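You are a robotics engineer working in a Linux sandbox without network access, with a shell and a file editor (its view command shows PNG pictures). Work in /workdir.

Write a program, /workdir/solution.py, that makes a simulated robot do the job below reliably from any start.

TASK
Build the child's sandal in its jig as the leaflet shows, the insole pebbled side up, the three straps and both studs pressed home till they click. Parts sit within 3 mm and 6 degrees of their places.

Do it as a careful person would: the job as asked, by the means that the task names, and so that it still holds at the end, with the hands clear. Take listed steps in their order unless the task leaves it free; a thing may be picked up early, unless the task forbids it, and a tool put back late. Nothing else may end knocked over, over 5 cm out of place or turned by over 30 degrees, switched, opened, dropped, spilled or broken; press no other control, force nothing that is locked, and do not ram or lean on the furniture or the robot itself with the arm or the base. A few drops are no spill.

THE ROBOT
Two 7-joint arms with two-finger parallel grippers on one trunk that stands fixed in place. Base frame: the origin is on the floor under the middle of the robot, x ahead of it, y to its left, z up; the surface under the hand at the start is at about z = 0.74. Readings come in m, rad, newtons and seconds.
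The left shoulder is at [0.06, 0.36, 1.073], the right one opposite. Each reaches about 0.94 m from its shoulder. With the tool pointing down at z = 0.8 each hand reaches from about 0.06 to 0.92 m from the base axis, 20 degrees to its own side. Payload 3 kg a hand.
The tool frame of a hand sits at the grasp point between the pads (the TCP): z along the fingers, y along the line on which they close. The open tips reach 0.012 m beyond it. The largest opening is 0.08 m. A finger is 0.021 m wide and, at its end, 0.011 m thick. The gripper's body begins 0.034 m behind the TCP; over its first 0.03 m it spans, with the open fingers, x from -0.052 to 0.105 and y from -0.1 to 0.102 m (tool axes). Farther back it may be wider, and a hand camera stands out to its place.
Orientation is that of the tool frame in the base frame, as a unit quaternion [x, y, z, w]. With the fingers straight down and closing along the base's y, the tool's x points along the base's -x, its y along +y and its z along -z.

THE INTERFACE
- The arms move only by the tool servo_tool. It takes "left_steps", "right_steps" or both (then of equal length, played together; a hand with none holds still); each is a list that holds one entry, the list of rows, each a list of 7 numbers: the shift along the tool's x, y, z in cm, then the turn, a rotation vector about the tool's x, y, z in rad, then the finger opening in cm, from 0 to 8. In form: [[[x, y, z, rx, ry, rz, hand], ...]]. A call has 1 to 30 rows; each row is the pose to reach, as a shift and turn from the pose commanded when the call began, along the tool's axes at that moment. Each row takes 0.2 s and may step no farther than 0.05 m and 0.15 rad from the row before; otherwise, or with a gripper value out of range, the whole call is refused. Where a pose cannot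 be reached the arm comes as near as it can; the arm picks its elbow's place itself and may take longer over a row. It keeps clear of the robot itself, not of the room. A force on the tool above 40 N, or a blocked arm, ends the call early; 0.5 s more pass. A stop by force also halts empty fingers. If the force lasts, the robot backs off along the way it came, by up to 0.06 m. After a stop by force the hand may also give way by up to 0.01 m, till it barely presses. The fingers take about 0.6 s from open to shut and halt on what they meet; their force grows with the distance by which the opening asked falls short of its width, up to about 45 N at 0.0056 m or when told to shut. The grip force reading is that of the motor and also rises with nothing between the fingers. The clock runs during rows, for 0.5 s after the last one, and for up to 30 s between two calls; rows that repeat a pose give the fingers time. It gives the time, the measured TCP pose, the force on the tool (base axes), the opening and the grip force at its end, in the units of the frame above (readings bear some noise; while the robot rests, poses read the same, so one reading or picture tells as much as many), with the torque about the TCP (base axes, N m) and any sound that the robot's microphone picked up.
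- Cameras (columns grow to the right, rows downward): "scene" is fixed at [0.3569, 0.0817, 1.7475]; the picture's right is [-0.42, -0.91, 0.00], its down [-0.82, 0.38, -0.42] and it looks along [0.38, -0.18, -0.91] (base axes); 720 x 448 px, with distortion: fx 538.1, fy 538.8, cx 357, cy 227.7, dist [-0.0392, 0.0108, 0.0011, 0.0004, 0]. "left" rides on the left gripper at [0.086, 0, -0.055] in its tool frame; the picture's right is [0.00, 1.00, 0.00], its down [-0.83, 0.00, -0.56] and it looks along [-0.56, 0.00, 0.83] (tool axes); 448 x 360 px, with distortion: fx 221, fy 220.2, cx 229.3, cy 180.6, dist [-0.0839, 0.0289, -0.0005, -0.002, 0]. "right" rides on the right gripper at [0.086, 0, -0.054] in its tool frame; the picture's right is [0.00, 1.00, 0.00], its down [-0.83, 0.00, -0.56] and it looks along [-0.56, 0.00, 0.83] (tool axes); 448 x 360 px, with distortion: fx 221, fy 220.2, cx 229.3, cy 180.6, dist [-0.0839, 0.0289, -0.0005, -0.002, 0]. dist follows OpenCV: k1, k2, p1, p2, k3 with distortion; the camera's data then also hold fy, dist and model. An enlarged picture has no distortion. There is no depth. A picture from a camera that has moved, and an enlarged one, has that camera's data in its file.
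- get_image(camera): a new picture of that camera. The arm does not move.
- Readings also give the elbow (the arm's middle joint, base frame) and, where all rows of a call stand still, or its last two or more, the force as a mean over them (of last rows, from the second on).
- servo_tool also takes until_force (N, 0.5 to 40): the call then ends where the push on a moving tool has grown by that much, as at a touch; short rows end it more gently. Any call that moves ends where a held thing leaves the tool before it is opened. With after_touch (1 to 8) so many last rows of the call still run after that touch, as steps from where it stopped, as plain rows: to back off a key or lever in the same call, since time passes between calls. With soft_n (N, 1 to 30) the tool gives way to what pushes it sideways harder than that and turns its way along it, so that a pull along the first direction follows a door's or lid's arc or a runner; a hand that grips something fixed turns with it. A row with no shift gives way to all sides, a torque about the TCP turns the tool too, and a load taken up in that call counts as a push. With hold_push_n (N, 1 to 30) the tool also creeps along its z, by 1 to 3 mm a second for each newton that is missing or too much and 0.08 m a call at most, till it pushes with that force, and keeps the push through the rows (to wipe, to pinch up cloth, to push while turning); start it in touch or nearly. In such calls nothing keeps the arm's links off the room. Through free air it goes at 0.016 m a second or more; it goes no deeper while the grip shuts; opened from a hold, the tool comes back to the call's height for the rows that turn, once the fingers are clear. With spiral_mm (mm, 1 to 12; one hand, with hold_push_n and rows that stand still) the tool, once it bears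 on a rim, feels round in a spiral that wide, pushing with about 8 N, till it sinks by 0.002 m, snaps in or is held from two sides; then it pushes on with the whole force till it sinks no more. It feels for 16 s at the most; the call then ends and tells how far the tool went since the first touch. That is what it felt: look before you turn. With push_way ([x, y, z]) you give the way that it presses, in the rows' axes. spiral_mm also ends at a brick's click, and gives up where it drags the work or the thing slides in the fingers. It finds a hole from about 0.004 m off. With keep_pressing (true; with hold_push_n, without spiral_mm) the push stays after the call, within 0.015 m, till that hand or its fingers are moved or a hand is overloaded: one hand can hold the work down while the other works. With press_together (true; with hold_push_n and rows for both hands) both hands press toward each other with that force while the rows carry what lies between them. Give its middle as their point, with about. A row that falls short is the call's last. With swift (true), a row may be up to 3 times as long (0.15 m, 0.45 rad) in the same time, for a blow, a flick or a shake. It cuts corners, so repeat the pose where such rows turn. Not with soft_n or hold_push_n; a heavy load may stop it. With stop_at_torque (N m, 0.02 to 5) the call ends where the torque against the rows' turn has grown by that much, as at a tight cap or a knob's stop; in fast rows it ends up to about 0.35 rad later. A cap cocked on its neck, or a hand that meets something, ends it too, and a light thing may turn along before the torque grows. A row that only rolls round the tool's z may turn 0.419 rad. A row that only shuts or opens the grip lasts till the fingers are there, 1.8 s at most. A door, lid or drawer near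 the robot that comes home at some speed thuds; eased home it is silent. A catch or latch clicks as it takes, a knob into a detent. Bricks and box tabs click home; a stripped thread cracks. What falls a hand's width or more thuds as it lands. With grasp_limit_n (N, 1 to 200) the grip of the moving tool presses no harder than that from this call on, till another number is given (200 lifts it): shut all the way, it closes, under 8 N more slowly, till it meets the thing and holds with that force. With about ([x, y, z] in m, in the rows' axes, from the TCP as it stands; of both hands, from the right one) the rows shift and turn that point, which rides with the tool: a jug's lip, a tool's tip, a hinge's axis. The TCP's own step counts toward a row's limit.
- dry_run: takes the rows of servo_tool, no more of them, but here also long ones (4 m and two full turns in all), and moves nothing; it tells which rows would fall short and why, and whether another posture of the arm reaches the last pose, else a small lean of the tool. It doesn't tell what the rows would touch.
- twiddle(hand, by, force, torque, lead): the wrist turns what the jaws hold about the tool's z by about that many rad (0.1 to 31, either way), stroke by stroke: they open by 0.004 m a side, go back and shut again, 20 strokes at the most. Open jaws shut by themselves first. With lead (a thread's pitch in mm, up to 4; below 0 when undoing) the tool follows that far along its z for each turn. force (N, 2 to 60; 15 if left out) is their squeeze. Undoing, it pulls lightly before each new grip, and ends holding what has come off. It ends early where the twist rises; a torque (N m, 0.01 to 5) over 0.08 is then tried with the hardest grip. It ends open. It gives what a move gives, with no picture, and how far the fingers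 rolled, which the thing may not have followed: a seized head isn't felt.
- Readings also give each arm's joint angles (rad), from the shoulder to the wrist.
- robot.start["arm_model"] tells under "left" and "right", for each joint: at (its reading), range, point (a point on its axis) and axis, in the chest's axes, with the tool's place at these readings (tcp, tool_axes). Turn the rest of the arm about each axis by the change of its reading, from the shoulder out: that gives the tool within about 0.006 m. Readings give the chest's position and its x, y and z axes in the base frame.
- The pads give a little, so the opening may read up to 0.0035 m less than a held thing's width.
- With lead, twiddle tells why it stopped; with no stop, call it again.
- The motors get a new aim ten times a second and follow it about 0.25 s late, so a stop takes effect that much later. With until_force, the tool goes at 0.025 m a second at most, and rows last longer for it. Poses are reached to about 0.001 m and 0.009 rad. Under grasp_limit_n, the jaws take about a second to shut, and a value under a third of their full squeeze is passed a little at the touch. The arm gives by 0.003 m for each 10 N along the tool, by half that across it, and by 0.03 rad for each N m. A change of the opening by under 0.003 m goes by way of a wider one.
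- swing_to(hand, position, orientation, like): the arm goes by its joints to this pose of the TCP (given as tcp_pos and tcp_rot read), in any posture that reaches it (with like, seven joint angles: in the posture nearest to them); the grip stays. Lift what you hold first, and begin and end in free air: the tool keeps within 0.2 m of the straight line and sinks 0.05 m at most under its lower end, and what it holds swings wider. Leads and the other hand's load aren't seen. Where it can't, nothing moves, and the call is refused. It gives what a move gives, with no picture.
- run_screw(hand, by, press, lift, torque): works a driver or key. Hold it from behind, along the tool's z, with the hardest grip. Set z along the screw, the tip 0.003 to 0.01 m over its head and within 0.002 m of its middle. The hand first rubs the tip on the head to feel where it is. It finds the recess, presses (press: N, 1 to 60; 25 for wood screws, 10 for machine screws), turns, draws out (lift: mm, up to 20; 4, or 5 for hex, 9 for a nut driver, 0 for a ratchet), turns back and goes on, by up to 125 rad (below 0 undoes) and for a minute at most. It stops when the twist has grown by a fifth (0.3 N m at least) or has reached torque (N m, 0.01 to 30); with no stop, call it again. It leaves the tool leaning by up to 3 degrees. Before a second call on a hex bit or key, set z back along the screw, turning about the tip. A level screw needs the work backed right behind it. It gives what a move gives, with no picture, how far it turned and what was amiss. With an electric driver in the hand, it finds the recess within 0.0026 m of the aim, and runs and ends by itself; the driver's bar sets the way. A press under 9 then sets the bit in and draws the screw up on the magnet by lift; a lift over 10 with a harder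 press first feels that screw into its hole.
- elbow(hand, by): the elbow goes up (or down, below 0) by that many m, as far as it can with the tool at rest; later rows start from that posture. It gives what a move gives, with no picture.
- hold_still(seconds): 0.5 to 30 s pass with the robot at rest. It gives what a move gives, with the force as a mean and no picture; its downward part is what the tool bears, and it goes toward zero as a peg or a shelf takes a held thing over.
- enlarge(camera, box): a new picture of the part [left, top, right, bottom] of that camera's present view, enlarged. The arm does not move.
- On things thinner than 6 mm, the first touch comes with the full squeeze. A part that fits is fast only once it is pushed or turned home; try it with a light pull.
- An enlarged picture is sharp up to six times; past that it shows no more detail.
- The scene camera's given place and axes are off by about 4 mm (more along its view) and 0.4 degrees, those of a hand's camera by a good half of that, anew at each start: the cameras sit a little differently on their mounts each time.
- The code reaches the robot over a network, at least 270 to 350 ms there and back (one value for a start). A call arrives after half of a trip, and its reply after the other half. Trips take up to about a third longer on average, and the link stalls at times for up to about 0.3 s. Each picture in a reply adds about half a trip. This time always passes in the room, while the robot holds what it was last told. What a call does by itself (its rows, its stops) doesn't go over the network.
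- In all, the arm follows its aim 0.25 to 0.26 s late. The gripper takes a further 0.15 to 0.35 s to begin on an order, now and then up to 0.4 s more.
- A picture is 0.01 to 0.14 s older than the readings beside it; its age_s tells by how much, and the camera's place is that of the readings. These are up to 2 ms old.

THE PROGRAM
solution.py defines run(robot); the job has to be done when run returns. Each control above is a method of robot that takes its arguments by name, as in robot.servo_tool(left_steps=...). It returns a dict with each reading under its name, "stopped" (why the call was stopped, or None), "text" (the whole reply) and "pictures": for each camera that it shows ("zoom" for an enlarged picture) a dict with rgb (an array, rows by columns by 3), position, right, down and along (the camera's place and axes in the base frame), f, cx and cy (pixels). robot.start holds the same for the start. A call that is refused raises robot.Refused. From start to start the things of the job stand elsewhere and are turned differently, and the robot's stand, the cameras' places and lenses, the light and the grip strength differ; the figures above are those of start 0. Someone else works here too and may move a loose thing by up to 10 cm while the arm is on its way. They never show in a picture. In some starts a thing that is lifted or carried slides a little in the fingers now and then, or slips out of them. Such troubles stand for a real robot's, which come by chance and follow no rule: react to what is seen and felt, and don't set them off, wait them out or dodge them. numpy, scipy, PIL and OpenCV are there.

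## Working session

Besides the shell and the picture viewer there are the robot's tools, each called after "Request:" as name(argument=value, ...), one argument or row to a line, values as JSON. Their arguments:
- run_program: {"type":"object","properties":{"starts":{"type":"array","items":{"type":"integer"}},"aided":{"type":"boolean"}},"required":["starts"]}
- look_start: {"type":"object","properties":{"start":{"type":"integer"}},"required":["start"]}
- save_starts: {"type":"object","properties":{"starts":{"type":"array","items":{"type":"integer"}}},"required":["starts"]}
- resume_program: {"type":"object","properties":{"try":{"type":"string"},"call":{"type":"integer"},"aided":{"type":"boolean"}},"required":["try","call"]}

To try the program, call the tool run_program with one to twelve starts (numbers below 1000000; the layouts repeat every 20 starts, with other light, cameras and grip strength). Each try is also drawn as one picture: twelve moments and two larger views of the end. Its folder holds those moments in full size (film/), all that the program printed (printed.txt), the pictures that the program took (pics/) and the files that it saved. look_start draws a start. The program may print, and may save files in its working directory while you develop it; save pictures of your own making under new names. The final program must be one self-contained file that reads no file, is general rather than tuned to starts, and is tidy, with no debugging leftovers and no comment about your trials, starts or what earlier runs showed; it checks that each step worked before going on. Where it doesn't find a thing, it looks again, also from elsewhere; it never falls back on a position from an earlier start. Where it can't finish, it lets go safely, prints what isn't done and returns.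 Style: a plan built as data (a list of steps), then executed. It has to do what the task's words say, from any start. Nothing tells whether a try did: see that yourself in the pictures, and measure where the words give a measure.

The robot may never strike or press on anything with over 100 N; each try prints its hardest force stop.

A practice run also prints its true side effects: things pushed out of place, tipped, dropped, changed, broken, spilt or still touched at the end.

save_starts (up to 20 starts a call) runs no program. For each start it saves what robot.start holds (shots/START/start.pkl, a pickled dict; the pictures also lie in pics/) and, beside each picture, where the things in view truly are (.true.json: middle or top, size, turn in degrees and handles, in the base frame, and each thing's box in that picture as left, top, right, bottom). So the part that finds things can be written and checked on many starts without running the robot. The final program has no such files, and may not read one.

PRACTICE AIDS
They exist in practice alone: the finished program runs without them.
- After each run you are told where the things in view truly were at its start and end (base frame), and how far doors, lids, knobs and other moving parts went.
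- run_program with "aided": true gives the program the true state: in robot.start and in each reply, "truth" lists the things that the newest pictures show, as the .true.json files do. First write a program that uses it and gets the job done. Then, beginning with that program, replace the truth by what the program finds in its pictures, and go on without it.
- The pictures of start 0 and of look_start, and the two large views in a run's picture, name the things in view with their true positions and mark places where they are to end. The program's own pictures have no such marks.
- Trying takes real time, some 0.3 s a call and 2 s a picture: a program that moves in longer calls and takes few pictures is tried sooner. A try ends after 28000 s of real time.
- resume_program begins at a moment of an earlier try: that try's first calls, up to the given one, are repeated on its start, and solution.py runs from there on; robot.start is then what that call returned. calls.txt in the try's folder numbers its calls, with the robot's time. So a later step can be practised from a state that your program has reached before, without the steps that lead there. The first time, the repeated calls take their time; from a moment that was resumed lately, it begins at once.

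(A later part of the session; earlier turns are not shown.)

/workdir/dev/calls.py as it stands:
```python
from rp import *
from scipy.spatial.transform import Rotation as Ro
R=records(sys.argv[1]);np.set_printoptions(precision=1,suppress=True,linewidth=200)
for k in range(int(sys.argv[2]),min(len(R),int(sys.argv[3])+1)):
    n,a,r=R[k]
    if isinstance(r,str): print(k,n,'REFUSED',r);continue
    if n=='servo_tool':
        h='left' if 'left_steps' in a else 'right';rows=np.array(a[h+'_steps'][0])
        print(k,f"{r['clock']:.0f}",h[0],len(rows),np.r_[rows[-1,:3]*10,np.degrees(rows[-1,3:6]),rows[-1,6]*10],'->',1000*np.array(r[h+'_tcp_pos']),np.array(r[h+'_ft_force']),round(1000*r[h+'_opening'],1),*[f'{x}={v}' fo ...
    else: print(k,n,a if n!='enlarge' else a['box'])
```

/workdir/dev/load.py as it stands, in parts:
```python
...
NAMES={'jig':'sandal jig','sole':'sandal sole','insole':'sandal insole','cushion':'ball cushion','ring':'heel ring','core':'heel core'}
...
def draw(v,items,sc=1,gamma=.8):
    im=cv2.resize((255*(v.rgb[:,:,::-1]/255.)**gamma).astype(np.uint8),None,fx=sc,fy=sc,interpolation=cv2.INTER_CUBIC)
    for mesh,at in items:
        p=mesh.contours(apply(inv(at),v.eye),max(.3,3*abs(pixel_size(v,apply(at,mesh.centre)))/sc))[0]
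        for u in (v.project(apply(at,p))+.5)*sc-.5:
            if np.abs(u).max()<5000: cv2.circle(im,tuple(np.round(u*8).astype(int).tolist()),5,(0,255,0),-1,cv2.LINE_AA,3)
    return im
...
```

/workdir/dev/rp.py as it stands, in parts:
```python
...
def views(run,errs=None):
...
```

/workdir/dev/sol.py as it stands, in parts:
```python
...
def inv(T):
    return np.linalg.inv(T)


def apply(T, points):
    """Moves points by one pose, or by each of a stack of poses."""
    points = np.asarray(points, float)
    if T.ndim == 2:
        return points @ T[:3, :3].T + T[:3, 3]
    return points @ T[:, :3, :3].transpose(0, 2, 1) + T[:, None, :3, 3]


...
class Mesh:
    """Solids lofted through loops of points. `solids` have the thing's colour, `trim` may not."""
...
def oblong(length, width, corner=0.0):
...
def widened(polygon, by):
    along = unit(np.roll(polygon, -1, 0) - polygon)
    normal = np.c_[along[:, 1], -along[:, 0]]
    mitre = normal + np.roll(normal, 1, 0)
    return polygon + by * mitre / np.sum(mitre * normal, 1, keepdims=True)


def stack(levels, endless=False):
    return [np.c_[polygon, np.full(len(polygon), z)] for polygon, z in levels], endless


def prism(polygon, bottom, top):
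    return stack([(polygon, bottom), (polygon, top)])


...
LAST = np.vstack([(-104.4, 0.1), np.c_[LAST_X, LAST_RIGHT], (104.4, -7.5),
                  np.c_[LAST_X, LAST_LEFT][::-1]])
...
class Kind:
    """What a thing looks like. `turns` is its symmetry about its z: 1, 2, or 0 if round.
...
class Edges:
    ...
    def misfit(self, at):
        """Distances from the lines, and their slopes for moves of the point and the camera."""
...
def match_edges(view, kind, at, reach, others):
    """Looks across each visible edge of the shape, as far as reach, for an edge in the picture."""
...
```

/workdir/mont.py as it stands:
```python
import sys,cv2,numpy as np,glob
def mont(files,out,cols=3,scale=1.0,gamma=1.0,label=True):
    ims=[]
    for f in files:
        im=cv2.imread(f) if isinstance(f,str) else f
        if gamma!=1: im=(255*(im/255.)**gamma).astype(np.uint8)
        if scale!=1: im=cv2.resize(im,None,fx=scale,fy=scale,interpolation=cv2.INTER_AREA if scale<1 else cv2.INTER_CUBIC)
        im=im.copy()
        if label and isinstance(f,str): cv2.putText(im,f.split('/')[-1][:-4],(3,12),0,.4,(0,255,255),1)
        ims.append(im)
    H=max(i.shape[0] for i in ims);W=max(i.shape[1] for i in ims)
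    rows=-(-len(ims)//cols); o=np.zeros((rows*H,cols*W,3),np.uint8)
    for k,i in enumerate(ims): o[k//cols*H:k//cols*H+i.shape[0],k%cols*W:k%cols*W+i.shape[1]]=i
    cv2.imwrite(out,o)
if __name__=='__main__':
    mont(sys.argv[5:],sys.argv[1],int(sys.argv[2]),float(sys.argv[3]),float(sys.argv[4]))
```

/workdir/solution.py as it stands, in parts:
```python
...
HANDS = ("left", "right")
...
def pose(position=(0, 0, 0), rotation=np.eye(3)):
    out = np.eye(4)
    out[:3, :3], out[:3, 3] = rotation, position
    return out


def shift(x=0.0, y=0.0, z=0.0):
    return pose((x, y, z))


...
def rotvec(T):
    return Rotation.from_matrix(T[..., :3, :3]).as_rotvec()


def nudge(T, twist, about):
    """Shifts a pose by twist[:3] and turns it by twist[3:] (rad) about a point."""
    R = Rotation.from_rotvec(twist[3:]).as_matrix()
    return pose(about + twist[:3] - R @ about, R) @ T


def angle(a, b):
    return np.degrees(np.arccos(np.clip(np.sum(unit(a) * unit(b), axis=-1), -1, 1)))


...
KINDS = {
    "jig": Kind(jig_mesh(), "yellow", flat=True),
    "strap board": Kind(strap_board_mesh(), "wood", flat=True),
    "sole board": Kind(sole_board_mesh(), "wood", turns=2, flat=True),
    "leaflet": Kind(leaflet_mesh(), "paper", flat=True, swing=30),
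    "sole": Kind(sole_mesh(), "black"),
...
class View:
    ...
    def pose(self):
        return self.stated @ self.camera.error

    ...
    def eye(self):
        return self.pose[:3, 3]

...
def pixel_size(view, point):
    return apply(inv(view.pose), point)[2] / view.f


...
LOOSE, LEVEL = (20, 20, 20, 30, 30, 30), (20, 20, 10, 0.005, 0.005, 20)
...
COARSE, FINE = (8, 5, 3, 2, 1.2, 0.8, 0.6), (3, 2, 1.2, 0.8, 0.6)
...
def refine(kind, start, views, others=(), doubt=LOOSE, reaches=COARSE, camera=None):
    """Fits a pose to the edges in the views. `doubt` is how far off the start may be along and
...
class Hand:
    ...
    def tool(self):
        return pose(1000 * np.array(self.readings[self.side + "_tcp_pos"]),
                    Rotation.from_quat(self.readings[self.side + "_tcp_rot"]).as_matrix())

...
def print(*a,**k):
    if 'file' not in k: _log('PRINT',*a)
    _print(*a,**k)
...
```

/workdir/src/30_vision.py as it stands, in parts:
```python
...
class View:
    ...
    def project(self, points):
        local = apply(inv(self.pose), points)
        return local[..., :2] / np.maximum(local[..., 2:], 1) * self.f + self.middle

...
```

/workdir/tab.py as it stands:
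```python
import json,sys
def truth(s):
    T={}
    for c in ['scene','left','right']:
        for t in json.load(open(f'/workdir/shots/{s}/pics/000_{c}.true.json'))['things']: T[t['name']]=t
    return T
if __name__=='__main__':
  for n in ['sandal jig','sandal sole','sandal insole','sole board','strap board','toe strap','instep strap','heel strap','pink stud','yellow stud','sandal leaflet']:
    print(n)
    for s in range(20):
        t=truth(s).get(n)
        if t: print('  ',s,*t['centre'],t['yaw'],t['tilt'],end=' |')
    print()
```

```bash
cd /workdir && ls runs | tail -3; grep -v -e sight -e 'measure.*True' runs/013*/dev.txt | cut -c1-170
```

```text
012_start2
013_start2
013_start3
runs/013_start2/dev.txt:[36 58s] jig (665.1,14.5,753.1) y-0.1 t0.0 leaflet (995.9,-4.1,872.5) y5.3 t0.0 [0.6,-2.1,1.8,0.6,0.9,-2.2] [0.1,2.4,2.8,-4.1,-2.5,-0.9] 11.59
runs/013_start2/dev.txt:[57 129s] boards (664.9,-204.5,744.0) y-0.1 t0.0 (698.1,240.5,744.0) y4.2 t0.0 36.74
runs/013_start2/dev.txt:[61 136s] plan sole left final w58.3 tilt 0/0 0.22
runs/013_start2/dev.txt:[68 154s] picked sole 58.40
runs/013_start2/dev.txt:[71 157s] load shift [-0.7,0.1,-0.4] rot [0.1,0.3,0.1] open 58.40
runs/013_start2/dev.txt:[73 160s] load shift [-0.3,-0.,-0.5] rot [0.1,0.1,-0.] open 58.40
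runs/013_start2/dev.txt:[74 162s] mouth 11.90 12.09 [0.,0.] [-0.2,-0.] [-0.8,-0.4,-1.1] [30.,40.,0.]
runs/013_start2/dev.txt:[75 164s] mouth 9.70 9.69 [-0.1,-0.] [-0.1,0.2] [-0.4,0.1,-0.6] [-30.,10.,0.]
runs/013_start2/dev.txt:[76 165s] mouth 7.50 7.29 [-0.1,-0.] [-0.2,0.2] [0.1,0.5,-0.9] [30.,40.,0.]
runs/013_start2/dev.txt:[77 166s] mouth 5.30 5.89 [-0.1,0.] [-0.2,0.3] [0.4,0.,-0.7] [10.,70.,10.]
runs/013_start2/dev.txt:[78 168s] mouth 3.10 3.19 [-0.1,0.] [-0.3,0.2] [0.4,0.,-1.1] [10.,70.,30.]
runs/013_start2/dev.txt:[79 169s] push 0.79 [0.6,-0.9,-0.8] [10.,50.,40.] 0
runs/013_start2/dev.txt:[80 171s] push -0.91 [0.2,0.2,-1.5] [10.,-10.,30.] 0
runs/013_start2/dev.txt:[88 183s] offset sole [2.8,0.] [-0.9,0.8,-2.6] base (665.1,14.5,753.1) y-0.1 t0.0
runs/013_start2/dev.txt:[88 183s] PRESS sole
runs/013_start2/dev.txt:[92 199s] felt 3.50 at [-0.2,-0.2,4.3] [-0.4,0.,0.1]
runs/013_start2/dev.txt:[94 202s] push 5.56 [-2.8,1.5,6.2] [10.,90.,0.] 0
runs/013_start2/dev.txt:[95 203s] push 5.56 [-4.4,1.9,9.1] [40.,100.,-40.] 0
runs/013_start2/dev.txt:[102 216s] offset sole [3.,0.] [-0.4,0.5,-2.9] base (665.1,14.5,753.1) y-0.1 t0.0
runs/013_start2/dev.txt:[102 216s] PRESS sole
runs/013_start2/dev.txt:[106 231s] felt 3.50 at [0.,0.,4.7] [0.3,0.5,0.8]
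runs/013_start2/dev.txt:[108 234s] push 5.92 [-3.,2.,8.1] [30.,110.,-20.] 0
runs/013_start2/dev.txt:[109 236s] push 5.92 [-2.8,2.4,6.6] [30.,20.,-10.] 0
runs/013_start2/dev.txt:[110 237s] push 5.92 [-5.3,1.1,9.4] [20.,50.,-40.] 0
runs/013_start2/dev.txt:[117 250s] offset sole [2.9,0.] [-0.4,0.1,-2.8] base (665.1,14.5,753.1) y-0.1 t0.0
runs/013_start2/dev.txt:[117 250s] plan sole left final w58.3 tilt 0/0 0.12
runs/013_start2/dev.txt:[124 268s] picked sole 58.30
runs/013_start2/dev.txt:[127 270s] load shift [-0.2,-0.,-0.7] rot [0.1,0.2,0.2] open 58.30
runs/013_start2/dev.txt:[129 273s] load shift [-0.2,-0.,0.1] rot [0.,0.,0.] open 58.30
runs/013_start2/dev.txt:[130 275s] mouth 11.90 11.59 [0.,0.] [-0.2,-0.2] [1.1,0.,-0.9] [-10.,0.,0.]
runs/013_start2/dev.txt:[131 277s] mouth 9.70 9.39 [0.1,0.] [0.,-0.3] [-0.3,-0.1,-1.3] [-10.,60.,0.]
runs/013_start2/dev.txt:[132 278s] mouth 7.50 7.99 [0.1,-0.] [-0.2,-0.2] [0.5,0.1,-1.2] [0.,30.,-10.]
runs/013_start2/dev.txt:[133 279s] mouth 5.30 4.89 [0.1,0.] [-0.4,0.1] [0.,0.5,-0.5] [10.,40.,10.]
runs/013_start2/dev.txt:[134 280s] mouth 3.10 3.49 [0.1,0.] [-0.3,-0.] [-0.3,-0.3,-1.4] [-10.,30.,10.]
runs/013_start2/dev.txt:[135 282s] push 0.59 [0.3,-0.4,-1.1] [-30.,30.,20.] 0
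runs/013_start2/dev.txt:[136 284s] push -1.61 [-0.4,-0.1,-1.5] [30.,20.,10.] 0
runs/013_start2/dev.txt:[144 296s] offset sole [3.1,0.] [-0.6,0.8,-2.9] base (665.1,14.5,753.1) y-0.1 t0.0
runs/013_start2/dev.txt:[144 296s] PRESS sole
runs/013_start2/dev.txt:[148 311s] felt 3.50 at [0.4,-0.,4.7] [0.4,-0.6,-0.1]
runs/013_start2/dev.txt:[150 314s] push 5.92 [-0.6,2.5,4.8] [80.,80.,-20.] 0
runs/013_start2/dev.txt:[151 316s] push 5.92 [-4.6,2.5,10.4] [50.,40.,30.] 0
runs/013_start2/dev.txt:[158 329s] offset sole [2.7,0.] [-0.3,0.7,-2.6] base (665.1,14.5,753.1) y-0.1 t0.0
runs/013_start2/dev.txt:[158 329s] PRESS sole
runs/013_start2/dev.txt:[162 344s] felt 3.50 at [0.1,0.3,4.5] [-0.6,-0.8,-0.4]
runs/013_start2/dev.txt:[164 348s] push 5.63 [-3.2,1.8,6.9] [10.,-50.,20.] 0
runs/013_start2/dev.txt:[165 349s] push 5.63 [-5.2,2.5,9.2] [20.,30.,-20.] 0
runs/013_start2/dev.txt:[172 361s] offset sole [2.9,0.1] [0.5,0.3,-2.8] base (665.1,14.5,753.1) y-0.1 t0.0
runs/013_start2/dev.txt:[172 361s] plan sole left final w58.3 tilt 0/0 0.13
runs/013_start2/dev.txt:[179 379s] picked sole 58.10
runs/013_start2/dev.txt:[182 381s] load shift [-0.3,0.3,-0.6] rot [0.1,0.2,0.2] open 58.10
runs/013_start2/dev.txt:[184 384s] load shift [0.2,-0.,-0.3] rot [-0.,-0.,0.] open 58.10
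runs/013_start2/dev.txt:[185 387s] mouth 11.90 12.18 [0.,0.] [-0.2,0.1] [0.1,-0.9,-1.2] [20.,70.,20.]
runs/013_start2/dev.txt:[186 388s] mouth 9.70 10.08 [0.,-0.1] [-0.4,-0.] [-0.2,-0.1,-1.5] [-40.,30.,0.]
runs/013_start2/dev.txt:[187 389s] mouth 7.50 6.98 [-0.,-0.1] [-0.2,0.1] [-0.2,-0.2,-1.6] [-10.,10.,-20.]
runs/013_start2/dev.txt:[188 390s] mouth 5.30 5.08 [-0.,-0.1] [-0.3,-0.1] [0.4,-0.2,-0.7] [50.,20.,30.]
runs/013_start2/dev.txt:[189 392s] mouth 3.10 2.58 [0.,-0.1] [0.4,-0.4] [-0.1,-0.3,-0.9] [10.,30.,50.]
runs/013_start2/dev.txt:[190 393s] push 0.58 [0.,-0.3,-1.7] [10.,40.,0.] 0
runs/013_start2/dev.txt:[191 395s] push -1.22 [0.5,-0.7,-1.4] [-10.,40.,10.] 0
runs/013_start2/dev.txt:[199 408s] offset sole [2.9,0.1] [-0.3,0.3,-2.9] base (665.1,14.5,753.1) y-0.1 t0.0
runs/013_start2/dev.txt:[199 408s] PRESS sole
runs/013_start2/dev.txt:[203 422s] felt 3.50 at [-0.1,-0.1,4.7] [0.1,0.,-0.2]
runs/013_start2/dev.txt:[205 425s] push 5.90 [-2.9,1.7,7.] [10.,130.,10.] 0
runs/013_start2/dev.txt:[206 426s] push 5.90 [-4.4,1.8,9.5] [40.,100.,-30.] 0
runs/013_start2/dev.txt:[213 438s] offset sole [2.8,0.2] [-0.2,0.1,-2.8] base (665.1,14.5,753.1) y-0.1 t0.0
runs/013_start2/dev.txt:[213 438s] PRESS sole
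runs/013_start2/dev.txt:[217 454s] felt 3.50 at [-0.,-0.2,4.4] [-0.2,-0.5,1.1]
runs/013_start2/dev.txt:[219 457s] push 5.76 [-3.9,1.9,8.7] [60.,20.,60.] 0
runs/013_start2/dev.txt:[220 458s] push 5.76 [-4.,3.1,7.6] [40.,10.,-30.] 0
runs/013_start2/dev.txt:[221 460s] push 5.76 [-4.1,2.7,9.9] [70.,20.,-10.] 0
runs/013_start2/dev.txt:[222 462s] PRINT Stopped, because the sole would not go in. Not done: sole, cushion, shank, ring, core, insole, toe strap, instep strap, heel stra
runs/013_start2/dev.txt:[224 466s] END real 363.92 cpu 78.21
runs/013_start3/dev.txt:[36 57s] jig (614.9,13.9,753.5) y0.1 t0.0 leaflet (951.9,57.3,872.5) y-7.2 t0.0 [-0.3,0.8,-2.9,0.3,4.4,-3.5] [2.6,1.3,-2.3,-0.8,-2.8,-4.4] 11.48
runs/013_start3/dev.txt:[51 88s] REFUSED swing_to it found no way there; nothing moved
runs/013_start3/dev.txt:[53 93s] REFUSED swing_to it found no way there; nothing moved
runs/013_start3/dev.txt:[55 101s] PRINT Stopped, because no hand can get a view of that place. Not done: sole, cushion, shank, ring, core, insole, toe strap, instep strap
runs/013_start3/dev.txt:[56 135s] END real 135.40 cpu 50.18
```

```bash
cd /workdir/dev && stat -c '%w %y %n' ../runs/013*/dev.txt ../runs/013*/film.png ../solution.py | cut -c12-19,47-55,71-; cat > c1.py <<'E'
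from load import *
from rp import *
np.set_printoptions(precision=2,suppress=True,linewidth=200)
V,c=views('013_start2')
jig=KINDS['jig'];J=shift(665,15,751.4)
E=lambda cam:np.r_[cam.error[:3,3],1000*rotvec(cam.error)]
P={'left':[.3,-2.1,.7,-1.7,1.7,.4],'right':[-.1,2.2,4.2,-2.8,-2.5,-2.8]}
for h in HANDS:
    vs=[v for k,v in V.items() if 4<k<=36 and v.camera is c[h]]
    c[h].error=np.eye(4)
    f=refine(jig,J,vs,(),LEVEL,COARSE+FINE[2:],c[h]);print(h,f.pose[:3,3]-J[:3,3],E(c[h]),np.array([g or 0 for g in f.grades]))
    c[h].error=nudge(np.eye(4),np.r_[P[h][:3],np.array(P[h][3:])/1000],np.zeros(3))
    for v in vs:
        f=refine(jig,J,[v],(),(5,5,.01,.01,.01,.01),FINE*2);print('  ',f.pose[:2,3]-J[:2,3],np.array([g or 0 for g in f.grades]),'eye',(v.eye-J[:3,3]).round(),'px',round(pixel_size(v,J[:3,3]),2),'tilt',angle(v.tool[:3,2],-Z).round())
    f=refine(jig,J,vs,(),LEVEL,FINE[2:]*3,c[h]);print(h,'from precise',f.pose[:3,3]-J[:3,3],E(c[h]),np.array([g or 0 for g in f.grades]))
E
python3 c1.py
```

```text
11:53:48 11:59:440 ../runs/013_start2/dev.txt
11:53:46 11:55:560 ../runs/013_start3/dev.txt
12:00:37 00:00:000 ../runs/013_start2/film.png
11:56:13 00:00:000 ../runs/013_start3/film.png
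10:11:32 11:52:570 ../solution.py
left [-0.13  0.6  -1.48] [ 0.62 -2.1   1.81  0.53  0.94 -2.14] [0.75 0.71 0.69 0.81 0.73 0.76 0.84 0.74 0.68 0.81]
   [-0.53  0.31] [0.77] eye [-195.   59.  183.] px 0.34 tilt 0.0
   [0.3  0.25] [0.79] eye [-196.   58.  182.] px 0.29 tilt 0.0
   [0.22 0.54] [0.7] eye [-102.  -87.  308.] px 0.34 tilt 0.0
   [-0.52  0.45] [0.8] eye [-102.  -87.  308.] px 0.29 tilt 0.0
   [-1.    0.65] [0.83] eye [ 73. -10. 218.] px 0.4 tilt 38.0
   [-0.79  0.61] [0.77] eye [ 73. -10. 218.] px 0.28 tilt 38.0
   [0.14 1.07] [0.78] eye [-64.  38. 141.] px 0.46 tilt 8.0
   [-0.45  1.12] [0.79] eye [-64.  38. 141.] px 0.3 tilt 8.0
   [0.4 0.8] [0.73] eye [-98.  13. 328.] px 0.28 tilt 38.0
   [0.12 0.63] [0.88] eye [-98.  13. 328.] px 0.37 tilt 38.0
left from precise [-0.13  0.6  -1.47] [ 0.62 -2.1   1.81  0.53  0.93 -2.14] [0.75 0.71 0.69 0.81 0.73 0.76 0.84 0.73 0.68 0.81]
right [-0.18  0.13  1.78] [ 0.06  2.43  2.81 -4.09 -2.46 -0.91] [0.76 0.66 0.79 0.6  0.81 0.8  0.63 0.44 0.67 0.86]
   [0.62 0.27] [0.82] eye [-190.  -57.  181.] px 0.33 tilt 0.0
   [1.23 0.24] [0.77] eye [-190.  -57.  181.] px 0.28 tilt 0.0
   [0.01 0.44] [0.78] eye [ 99. -81. 307.] px 0.28 tilt 0.0
   [-0.24  0.21] [0.71] eye [ 99. -81. 307.] px 0.33 tilt 0.0
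   [-0.83  0.62] [0.84] eye [ 90. -21. 214.] px 0.37 tilt 38.0
   [-0.46  0.55] [0.85] eye [ 90. -21. 213.] px 0.28 tilt 38.0
   [-0.12  0.3 ] [0.78] eye [-120.  -70.  141.] px 0.53 tilt 8.0
   [0.66 0.67] [0.73] eye [-120.  -70.  141.] px 0.23 tilt 8.0
   [ 0.52 -0.46] [0.77] eye [-119.   30.  323.] px 0.28 tilt 38.0
   [ 0.14 -0.44] [0.87] eye [-119.   30.  323.] px 0.35 tilt 38.0
right from precise [-0.18  0.13  1.79] [ 0.06  2.45  2.8  -4.04 -2.47 -0.89] [0.76 0.66 0.79 0.6  0.81 0.8  0.62 0.43 0.67 0.86]
```

```bash
cd /workdir/dev && cat > c5.py <<'E'
from load import *
from rp import *
from scipy.optimize import least_squares
np.set_printoptions(precision=2,suppress=True,linewidth=200)
jig=KINDS['jig'];J=shift(665,15,751.4)
P=[np.array([.3,-2.1,.7,-1.7,1.7,.4]),np.array([-.1,2.2,4.2,-2.8,-2.5,-2.8])]
D={h:[] for h in HANDS}
for run,last in (('012',46),('013_start2',36)):
    V,c=views(run,P)
    for h in HANDS:
        vs=[v for k,v in V.items() if 4<k<=last and v.camera is c[h]]
        for i,v in enumerate(vs):
            f=refine(jig,J,[v],(),(5,5,.01,.001,.001,.001),FINE*2);p=apply(f.pose,((-88,88)[i%2],0,5))
            D[h].append((i%2,v.stated,(v.project(p)-v.middle)/v.f))
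pickle.dump(D,open('c5.pkl','wb'))
for h in HANDS:
    def res(x,use):
        E=nudge(np.eye(4),np.r_[x[:3],x[3:6]/1000],np.zeros(3));r=[]
        for i,S,m in D[h]:
            p=apply(J,((-88,88)[i],0,5))+x[6+3*i:9+3*i];l=apply(inv(S@E),p);u=l[:2]/l[2]
            u=u*(1+x[12]*use[0]/100+x[13]*use[1]/100*(u@u))*(1,1+x[14]*use[2]/100);r+=list((u-m)*l[2])
        return np.r_[r,x*.005]
    for use in ((0,0,0),(1,0,0),(0,1,0),(1,1,0),(1,1,1)):
        s=least_squares(res,np.zeros(15),args=(use,));print(h,use,'cam',s.x[:6],'pts',s.x[6:12],'f',s.x[12:],'rms',s.fun[:-15].std().round(3))
    print(s.fun[:-15].reshape(-1,2).T)
E
python3 c5.py
```

```text
left (0, 0, 0) cam [ 0.8  -1.98  1.78 -0.33 -0.13 -0.56] pts [ 0.24  0.44 -0.19 -0.55  0.48 -0.47] f [0. 0. 0.] rms 0.195
left (1, 0, 0) cam [ 0.76 -1.98  1.93 -0.31 -0.01 -0.58] pts [ 0.24  0.43 -0.18 -0.53  0.48 -0.47] f [-0.08  0.    0.  ] rms 0.194
left (0, 1, 0) cam [ 0.82 -2.04  1.42 -0.64 -0.23 -0.39] pts [ 0.2   0.45 -0.22 -0.53  0.47 -0.41] f [0.   0.44 0.  ] rms 0.188
left (1, 1, 0) cam [ 0.77 -2.04  1.62 -0.64 -0.04 -0.41] pts [ 0.2   0.43 -0.22 -0.49  0.47 -0.4 ] f [-0.12  0.47  0.  ] rms 0.186
left (1, 1, 1) cam [ 0.76 -2.04  1.62 -0.62 -0.03 -0.37] pts [ 0.2   0.43 -0.23 -0.5   0.46 -0.4 ] f [-0.11  0.49 -0.03] rms 0.186
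[[ 0.25  0.16  0.01 -0.12 -0.27 -0.01  0.15  0.23 -0.17 -0.06 -0.13  0.    0.37  0.16  0.14  0.1   0.06  0.17 -0.62 -0.12 -0.16 -0.15]
 [-0.13 -0.1  -0.08 -0.06  0.09 -0.11 -0.28 -0.1   0.15  0.01 -0.04 -0.08  0.53  0.   -0.09  0.01 -0.04  0.01  0.05  0.31 -0.06  0.  ]]
right (0, 0, 0) cam [-0.28  2.46  4.72 -2.05 -1.69 -4.41] pts [ 0.34  0.01  0.47 -0.46  0.21  0.6 ] f [0. 0. 0.] rms 0.158
right (1, 0, 0) cam [-0.27  2.48  5.18 -1.99 -1.71 -4.51] pts [ 0.36 -0.04  0.54 -0.4   0.2   0.64] f [-0.25  0.    0.  ] rms 0.15
right (0, 1, 0) cam [-0.26  2.46  4.69 -2.06 -1.79 -4.42] pts [ 0.34  0.01  0.46 -0.45  0.21  0.6 ] f [0.   0.05 0.  ] rms 0.157
right (1, 1, 0) cam [-0.19  2.47  5.11 -2.03 -2.03 -4.53] pts [ 0.36 -0.02  0.52 -0.37  0.21  0.64] f [-0.27  0.18  0.  ] rms 0.149
right (1, 1, 1) cam [-0.28  2.4   5.02 -2.19 -1.67 -4.87] pts [ 0.35 -0.08  0.55 -0.37  0.28  0.55] f [-0.3   0.24  0.18] rms 0.142
[[-0.15 -0.02  0.02  0.16 -0.01 -0.11 -0.05  0.23 -0.23 -0.17 -0.1   0.09 -0.17  0.05  0.15  0.19  0.1   0.1   0.2  -0.17  0.06 -0.18]
 [-0.23 -0.06  0.01  0.14 -0.08 -0.05 -0.02 -0.02 -0.02 -0.17 -0.28  0.02 -0.11 -0.17 -0.07 -0.01  0.16  0.11  0.27  0.15  0.24  0.19]]
```

```bash
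cd /workdir/dev && python3 - <<'E'
from load import *
for n,k in KINDS.items():
    t=truth(2).get(NAMES.get(n,n))
    if t: print(n,t['size'],t['foot_top_z'],np.ptp(k.mesh.points,axis=0).round(1))
E
cat > c6.py <<'E'
from load import *
from rp import *
import sol
np.set_printoptions(precision=2,suppress=True,linewidth=200)
J=shift(665,15,752)
E=lambda cam:np.r_[cam.error[:3,3],1000*rotvec(cam.error)]
P=[np.array([.8,-2,1.,-.4,0,-.5]),np.array([-.28,2.46,4.7,-2,-1.7,-4.4])]
VS={h:[] for h in HANDS};C=None
for run,last in (('012',46),('013_start2',36)):
    V,c=views(run,P);C=C or c
    for h in HANDS:
        for k,v in V.items():
            if 4<k<=last and v.camera is c[h]: VS[h].append(v)
    for v in V.values(): v.camera=C['left' if v.camera is c['left'] else 'right']
def build(x):
    sx,sy,ox,oy,w,go,gt,gh,gb,pl,pw=x
    L=LAST*(1+sx/100,1+sy/100)+(ox,oy)
    f=lambda cs,pr:(np.stack([np.c_[widened(L,o)[cs],np.full(len(cs),z)] for o,z in pr],1),False)
    g=((go,0),(go,gh),(gt,gh),(gb,6),(gb,0))
    return Kind(Mesh([prism(widened(L,w),-.1,0)],[prism(oblong(250+pl,140+pw),-12,-.1),f(range(-4,5),g),f(range(17,28),g)]),'yellow',flat=True)
def cost(x):
    k=build(x);t=n=0
    for h in HANDS:
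        for v in VS[h][::1]:
            e=match_edges(v,k,J,1.2,())
            if e: r=e.misfit(J)[0];t+=np.sum(e.found*np.exp(-(r/.35)**2));n+=len(r)
    return -t/n
x=np.array([-.4,0,-.1,.2,.45,10.1,2.9,10,.9,0,0]);st=np.array([.15,.4,.15,.15,.15,.2,.2,.2,.2,.4,.4])
for it in range(5):
    for h in HANDS: refine(build(x),J,VS[h],(),(.001,)*6,FINE[2:],C[h])
    c0=cost(x);print(it,x,round(c0,4),E(C['left']),E(C['right']),flush=True)
    for i in range(len(x)):
        d=np.eye(len(x))[i]*st[i];a,b=cost(x-d),cost(x+d);cur=a-2*c0+b
        x=x+d*(np.clip((a-b)/(2*cur),-1.5,1.5) if cur>0 else np.sign(a-b));c0=cost(x)
k=build(x);vs=VS['right']
mont([draw(v,[(k.mesh,J)],2) for v in vs[4:6]],'../pics/m.png',2,.9)
E
time python3 c6.py
```

```text
jig [0.14, 0.25, 0.022] [0.74, 0.762] [250.  140.   21.8]
strap board [0.25, 0.3, 0.052] [0.74, 0.792] [300. 250.  52.]
sole board [0.25, 0.26, 0.018] [0.74, 0.758] [260. 250.  18.]
sole [0.091, 0.208, 0.022] [0.758, 0.78] [208.8  90.9  22.1]
insole [0.068, 0.2, 0.009] [0.758, 0.767] [200.5  68.2   7.2]
cushion [0.046, 0.03, 0.008] [0.756, 0.764] [30. 46.  8.]
shank [0.016, 0.056, 0.008] [0.756, 0.764] [56. 16.  8.]
ring [0.031, 0.031, 0.008] [0.756, 0.764] [31. 31.  8.]
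core [0.017, 0.017, 0.008] [0.756, 0.764] [16.9 16.9  8. ]
toe strap [0.084, 0.021, 0.053] [0.74, 0.792] [21.  84.3 52.6]
instep strap [0.079, 0.024, 0.068] [0.74, 0.808] [24.  79.  68.4]
heel strap [0.066, 0.059, 0.058] [0.749, 0.808] [58.8 65.8 58.8]
pink stud [0.019, 0.019, 0.013] [0.748, 0.761] [18.9 18.9 13. ]
yellow stud [0.022, 0.022, 0.013] [0.74, 0.753] [21.9 21.9 13. ]
0 [-0.4   0.   -0.1   0.2   0.45 10.1   2.9  10.    0.9   0.    0.  ] -0.4985 [ 0.11 -2.25  0.56 -2.02  2.06  1.1 ] [-0.15  2.21  4.4  -2.81 -2.35 -3.66]
1 [-0.18 -0.37 -0.18  0.26  0.46 10.15  2.98 10.01  0.7  -0.6  -0.4 ] -0.559 [ 0.33 -2.08  0.56 -1.5   1.47  0.94] [-0.08  2.03  4.4  -3.57 -2.31 -3.4 ]
2 [-0.2  -0.37 -0.22  0.29  0.45 10.16  2.98 10.01  0.53 -0.98 -0.98] -0.5766 [ 0.46 -2.07  0.74 -1.43  1.1   0.78] [ 0.03  1.95  4.55 -3.81 -2.67 -3.25]
3 [-0.26 -0.37 -0.24  0.33  0.45 10.14  2.97  9.99  0.61 -1.13 -1.38] -0.5882 [ 0.5  -2.02  0.88 -1.28  0.95  0.69] [ 0.11  1.89  4.68 -3.96 -2.94 -3.15]
4 [-0.3  -0.45 -0.24  0.34  0.45 10.14  2.97  9.96  0.59 -1.28 -1.41] -0.5959 [ 0.55 -1.97  1.01 -1.12  0.8   0.64] [ 0.19  1.87  4.79 -4.   -3.16 -3.26]
real	1m43.385s
user	3m6.689s
sys	0m2.862s
```

View /workdir/pics/m.png

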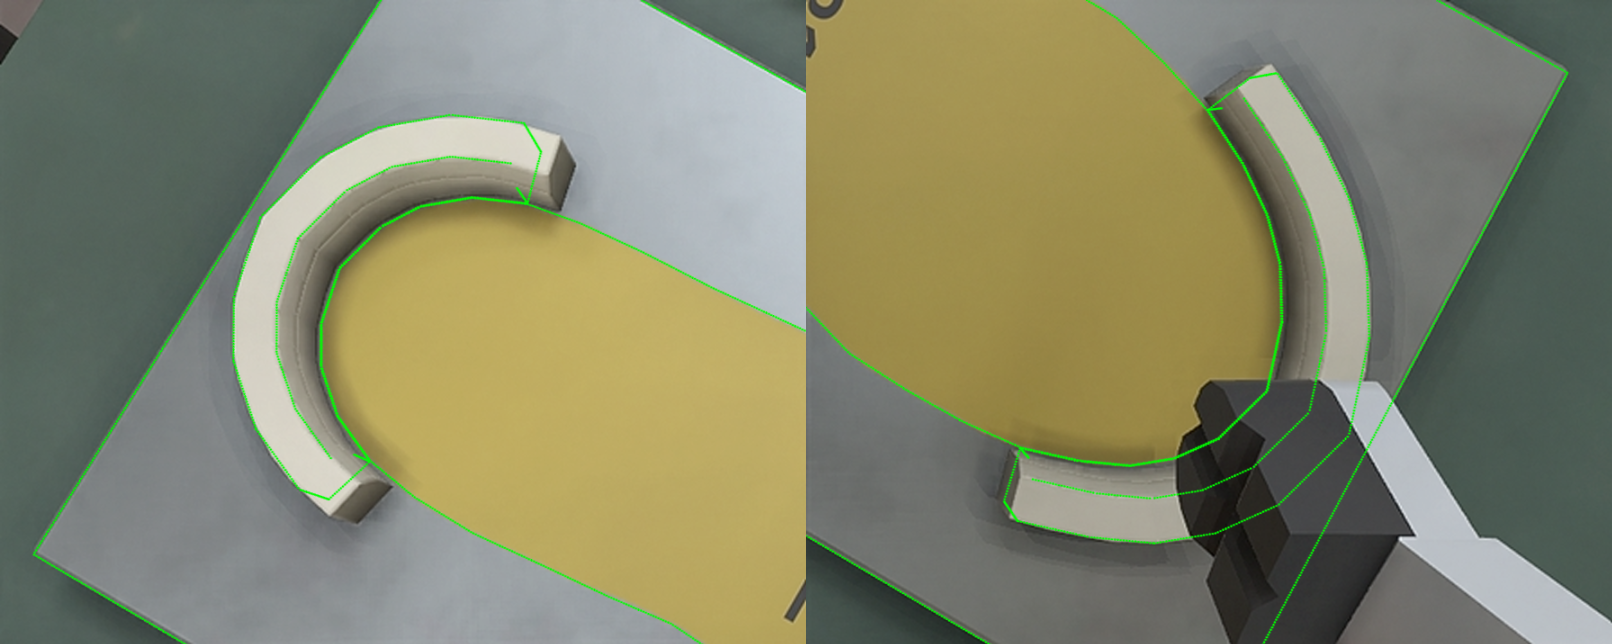

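```bash
cd /workdir/dev && cut -c1-200 ../runs/013_start3/dev.txt; python3 calls.py 013_start3 44 56 | cut -c1-220; cat ../runs/013_start3/printed.txt
```

```text
[4 4s] sight jig [('(613.7,12.2,751.3) y-0.1 t0.0', 0.64)] 1.54
[36 57s] jig (614.9,13.9,753.5) y0.1 t0.0 leaflet (951.9,57.3,872.5) y-7.2 t0.0 [-0.3,0.8,-2.9,0.3,4.4,-3.5] [2.6,1.3,-2.3,-0.8,-2.8,-4.4] 11.48
[51 88s] REFUSED swing_to it found no way there; nothing moved
[53 93s] REFUSED swing_to it found no way there; nothing moved
[55 101s] sight sole [('(604.4,182.9,769.5) y1.5 t0.0', 0.5)] 2.49
[55 101s] sight insole [('(601.8,309.0,762.4) y1.4 t0.0', 0.83)] 1.34
[55 101s] sight cushion [('(667.2,-290.4,762.5) y-3.7 t15.3', 0.61)] 1.03
[55 101s] sight shank [('(588.6,-295.5,763.2) y-1.9 t34.5', 0.64)] 1.21
[55 101s] sight ring [('(509.3,-296.1,761.1) y-13.4 t0.0', 0.63)] 0.61
[55 101s] sight core [('(499.3,-236.0,760.8) y-18.1 t0.0', 0.71)] 0.55
[55 101s] sight toe strap [('(1053.8,-459.7,769.0) y38.8 t0.0', 0.29), ('(732.0,-437.7,762.9) y90.1 t0.0', 0.13)] 6.35
[55 101s] sight instep strap [('(909.9,-324.5,770.9) y59.8 t0.0', 0.71)] 1.14
[55 101s] sight heel strap [('(600.2,-186.3,758.7) y74.2 t42.2', 0.48), ('(632.9,634.3,772.8) y93.0 t0.0', 0.01), ('(646.3,638.1,773.4) y117.3 t0.0', 0.01)] 15.72
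[55 101s] sight pink stud [('(694.3,-384.4,749.1) y-8.4 t0.0', 0.78)] 0.54
[55 101s] sight yellow stud [('(498.5,-395.7,751.7) y-0.2 t27.0', 0.71)] 0.45
[55 101s] PRINT Stopped, because no hand can get a view of that place. Not done: sole, cushion, shank, ring, core, insole, toe strap, instep strap, heel strap, pink stud, yellow stud.
[56 135s] END real 135.40 cpu 50.18
44 enlarge [31, 16, 426, 334]
45 swing_to {'hand': 'right', 'like': [0.43938737342882284, 0.5222106865569565, 0.010854622778286305, 1.6020842181306019, -0.006266874567111527, 1.0174375976886378, -1.6422303704226229], 'position': [0.6791234695571913, 
46 enlarge [31, 18, 426, 335]
47 swing_to {'hand': 'right', 'like': [0.5654187662908235, 0.8764159569967562, 0.010844226324746882, 1.0023857641538578, -0.008627469891494386, 1.262936375633055, -3.090110036460871], 'position': [0.7113586714581682, 0.0
48 enlarge [31, 16, 426, 334]
49 swing_to {'hand': 'right', 'like': [0.7372969976370363, 0.7698304425652059, 0.010960200580921297, 1.1877744690032888, -0.008124967231948457, 1.1841349607978486, -0.8224667609829166], 'position': [0.6143577505081118, 0
50 enlarge [31, 17, 426, 335]
51 swing_to REFUSED it found no way there; nothing moved
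52 swing_to {'hand': 'right', 'like': [0.2995953964066441, 0.09876847825883825, 0.010118150793439588, 2.285066012093671, -0.0013912727140582193, 0.7578695200699428, 0.31071647724106466], 'position': [0.56, -0.2, 0.95], '
53 swing_to REFUSED it found no way there; nothing moved
54 101 r 28 [ 34.4 439.4 -17.    0.    0.   -0.   80. ] -> [526.3 240.3 967.3] [ 0.7 -0.5  0.4] 80.0 
55 enlarge [31, 16, 427, 334]
56 swing_to {'hand': 'right', 'like': [-0.2024284170302711, -0.4630473758094861, 0.010843651338219936, 2.7372284607112793, 0.006353342765120554, 0.867504183181642, -0.1968014525987578], 'position': [0.42, -0.43, 1.0], 'o
Stopped, because no hand can get a view of that place. Not done: sole, cushion, shank, ring, core, insole, toe strap, instep strap, heel strap, pink stud, yellow stud.
```

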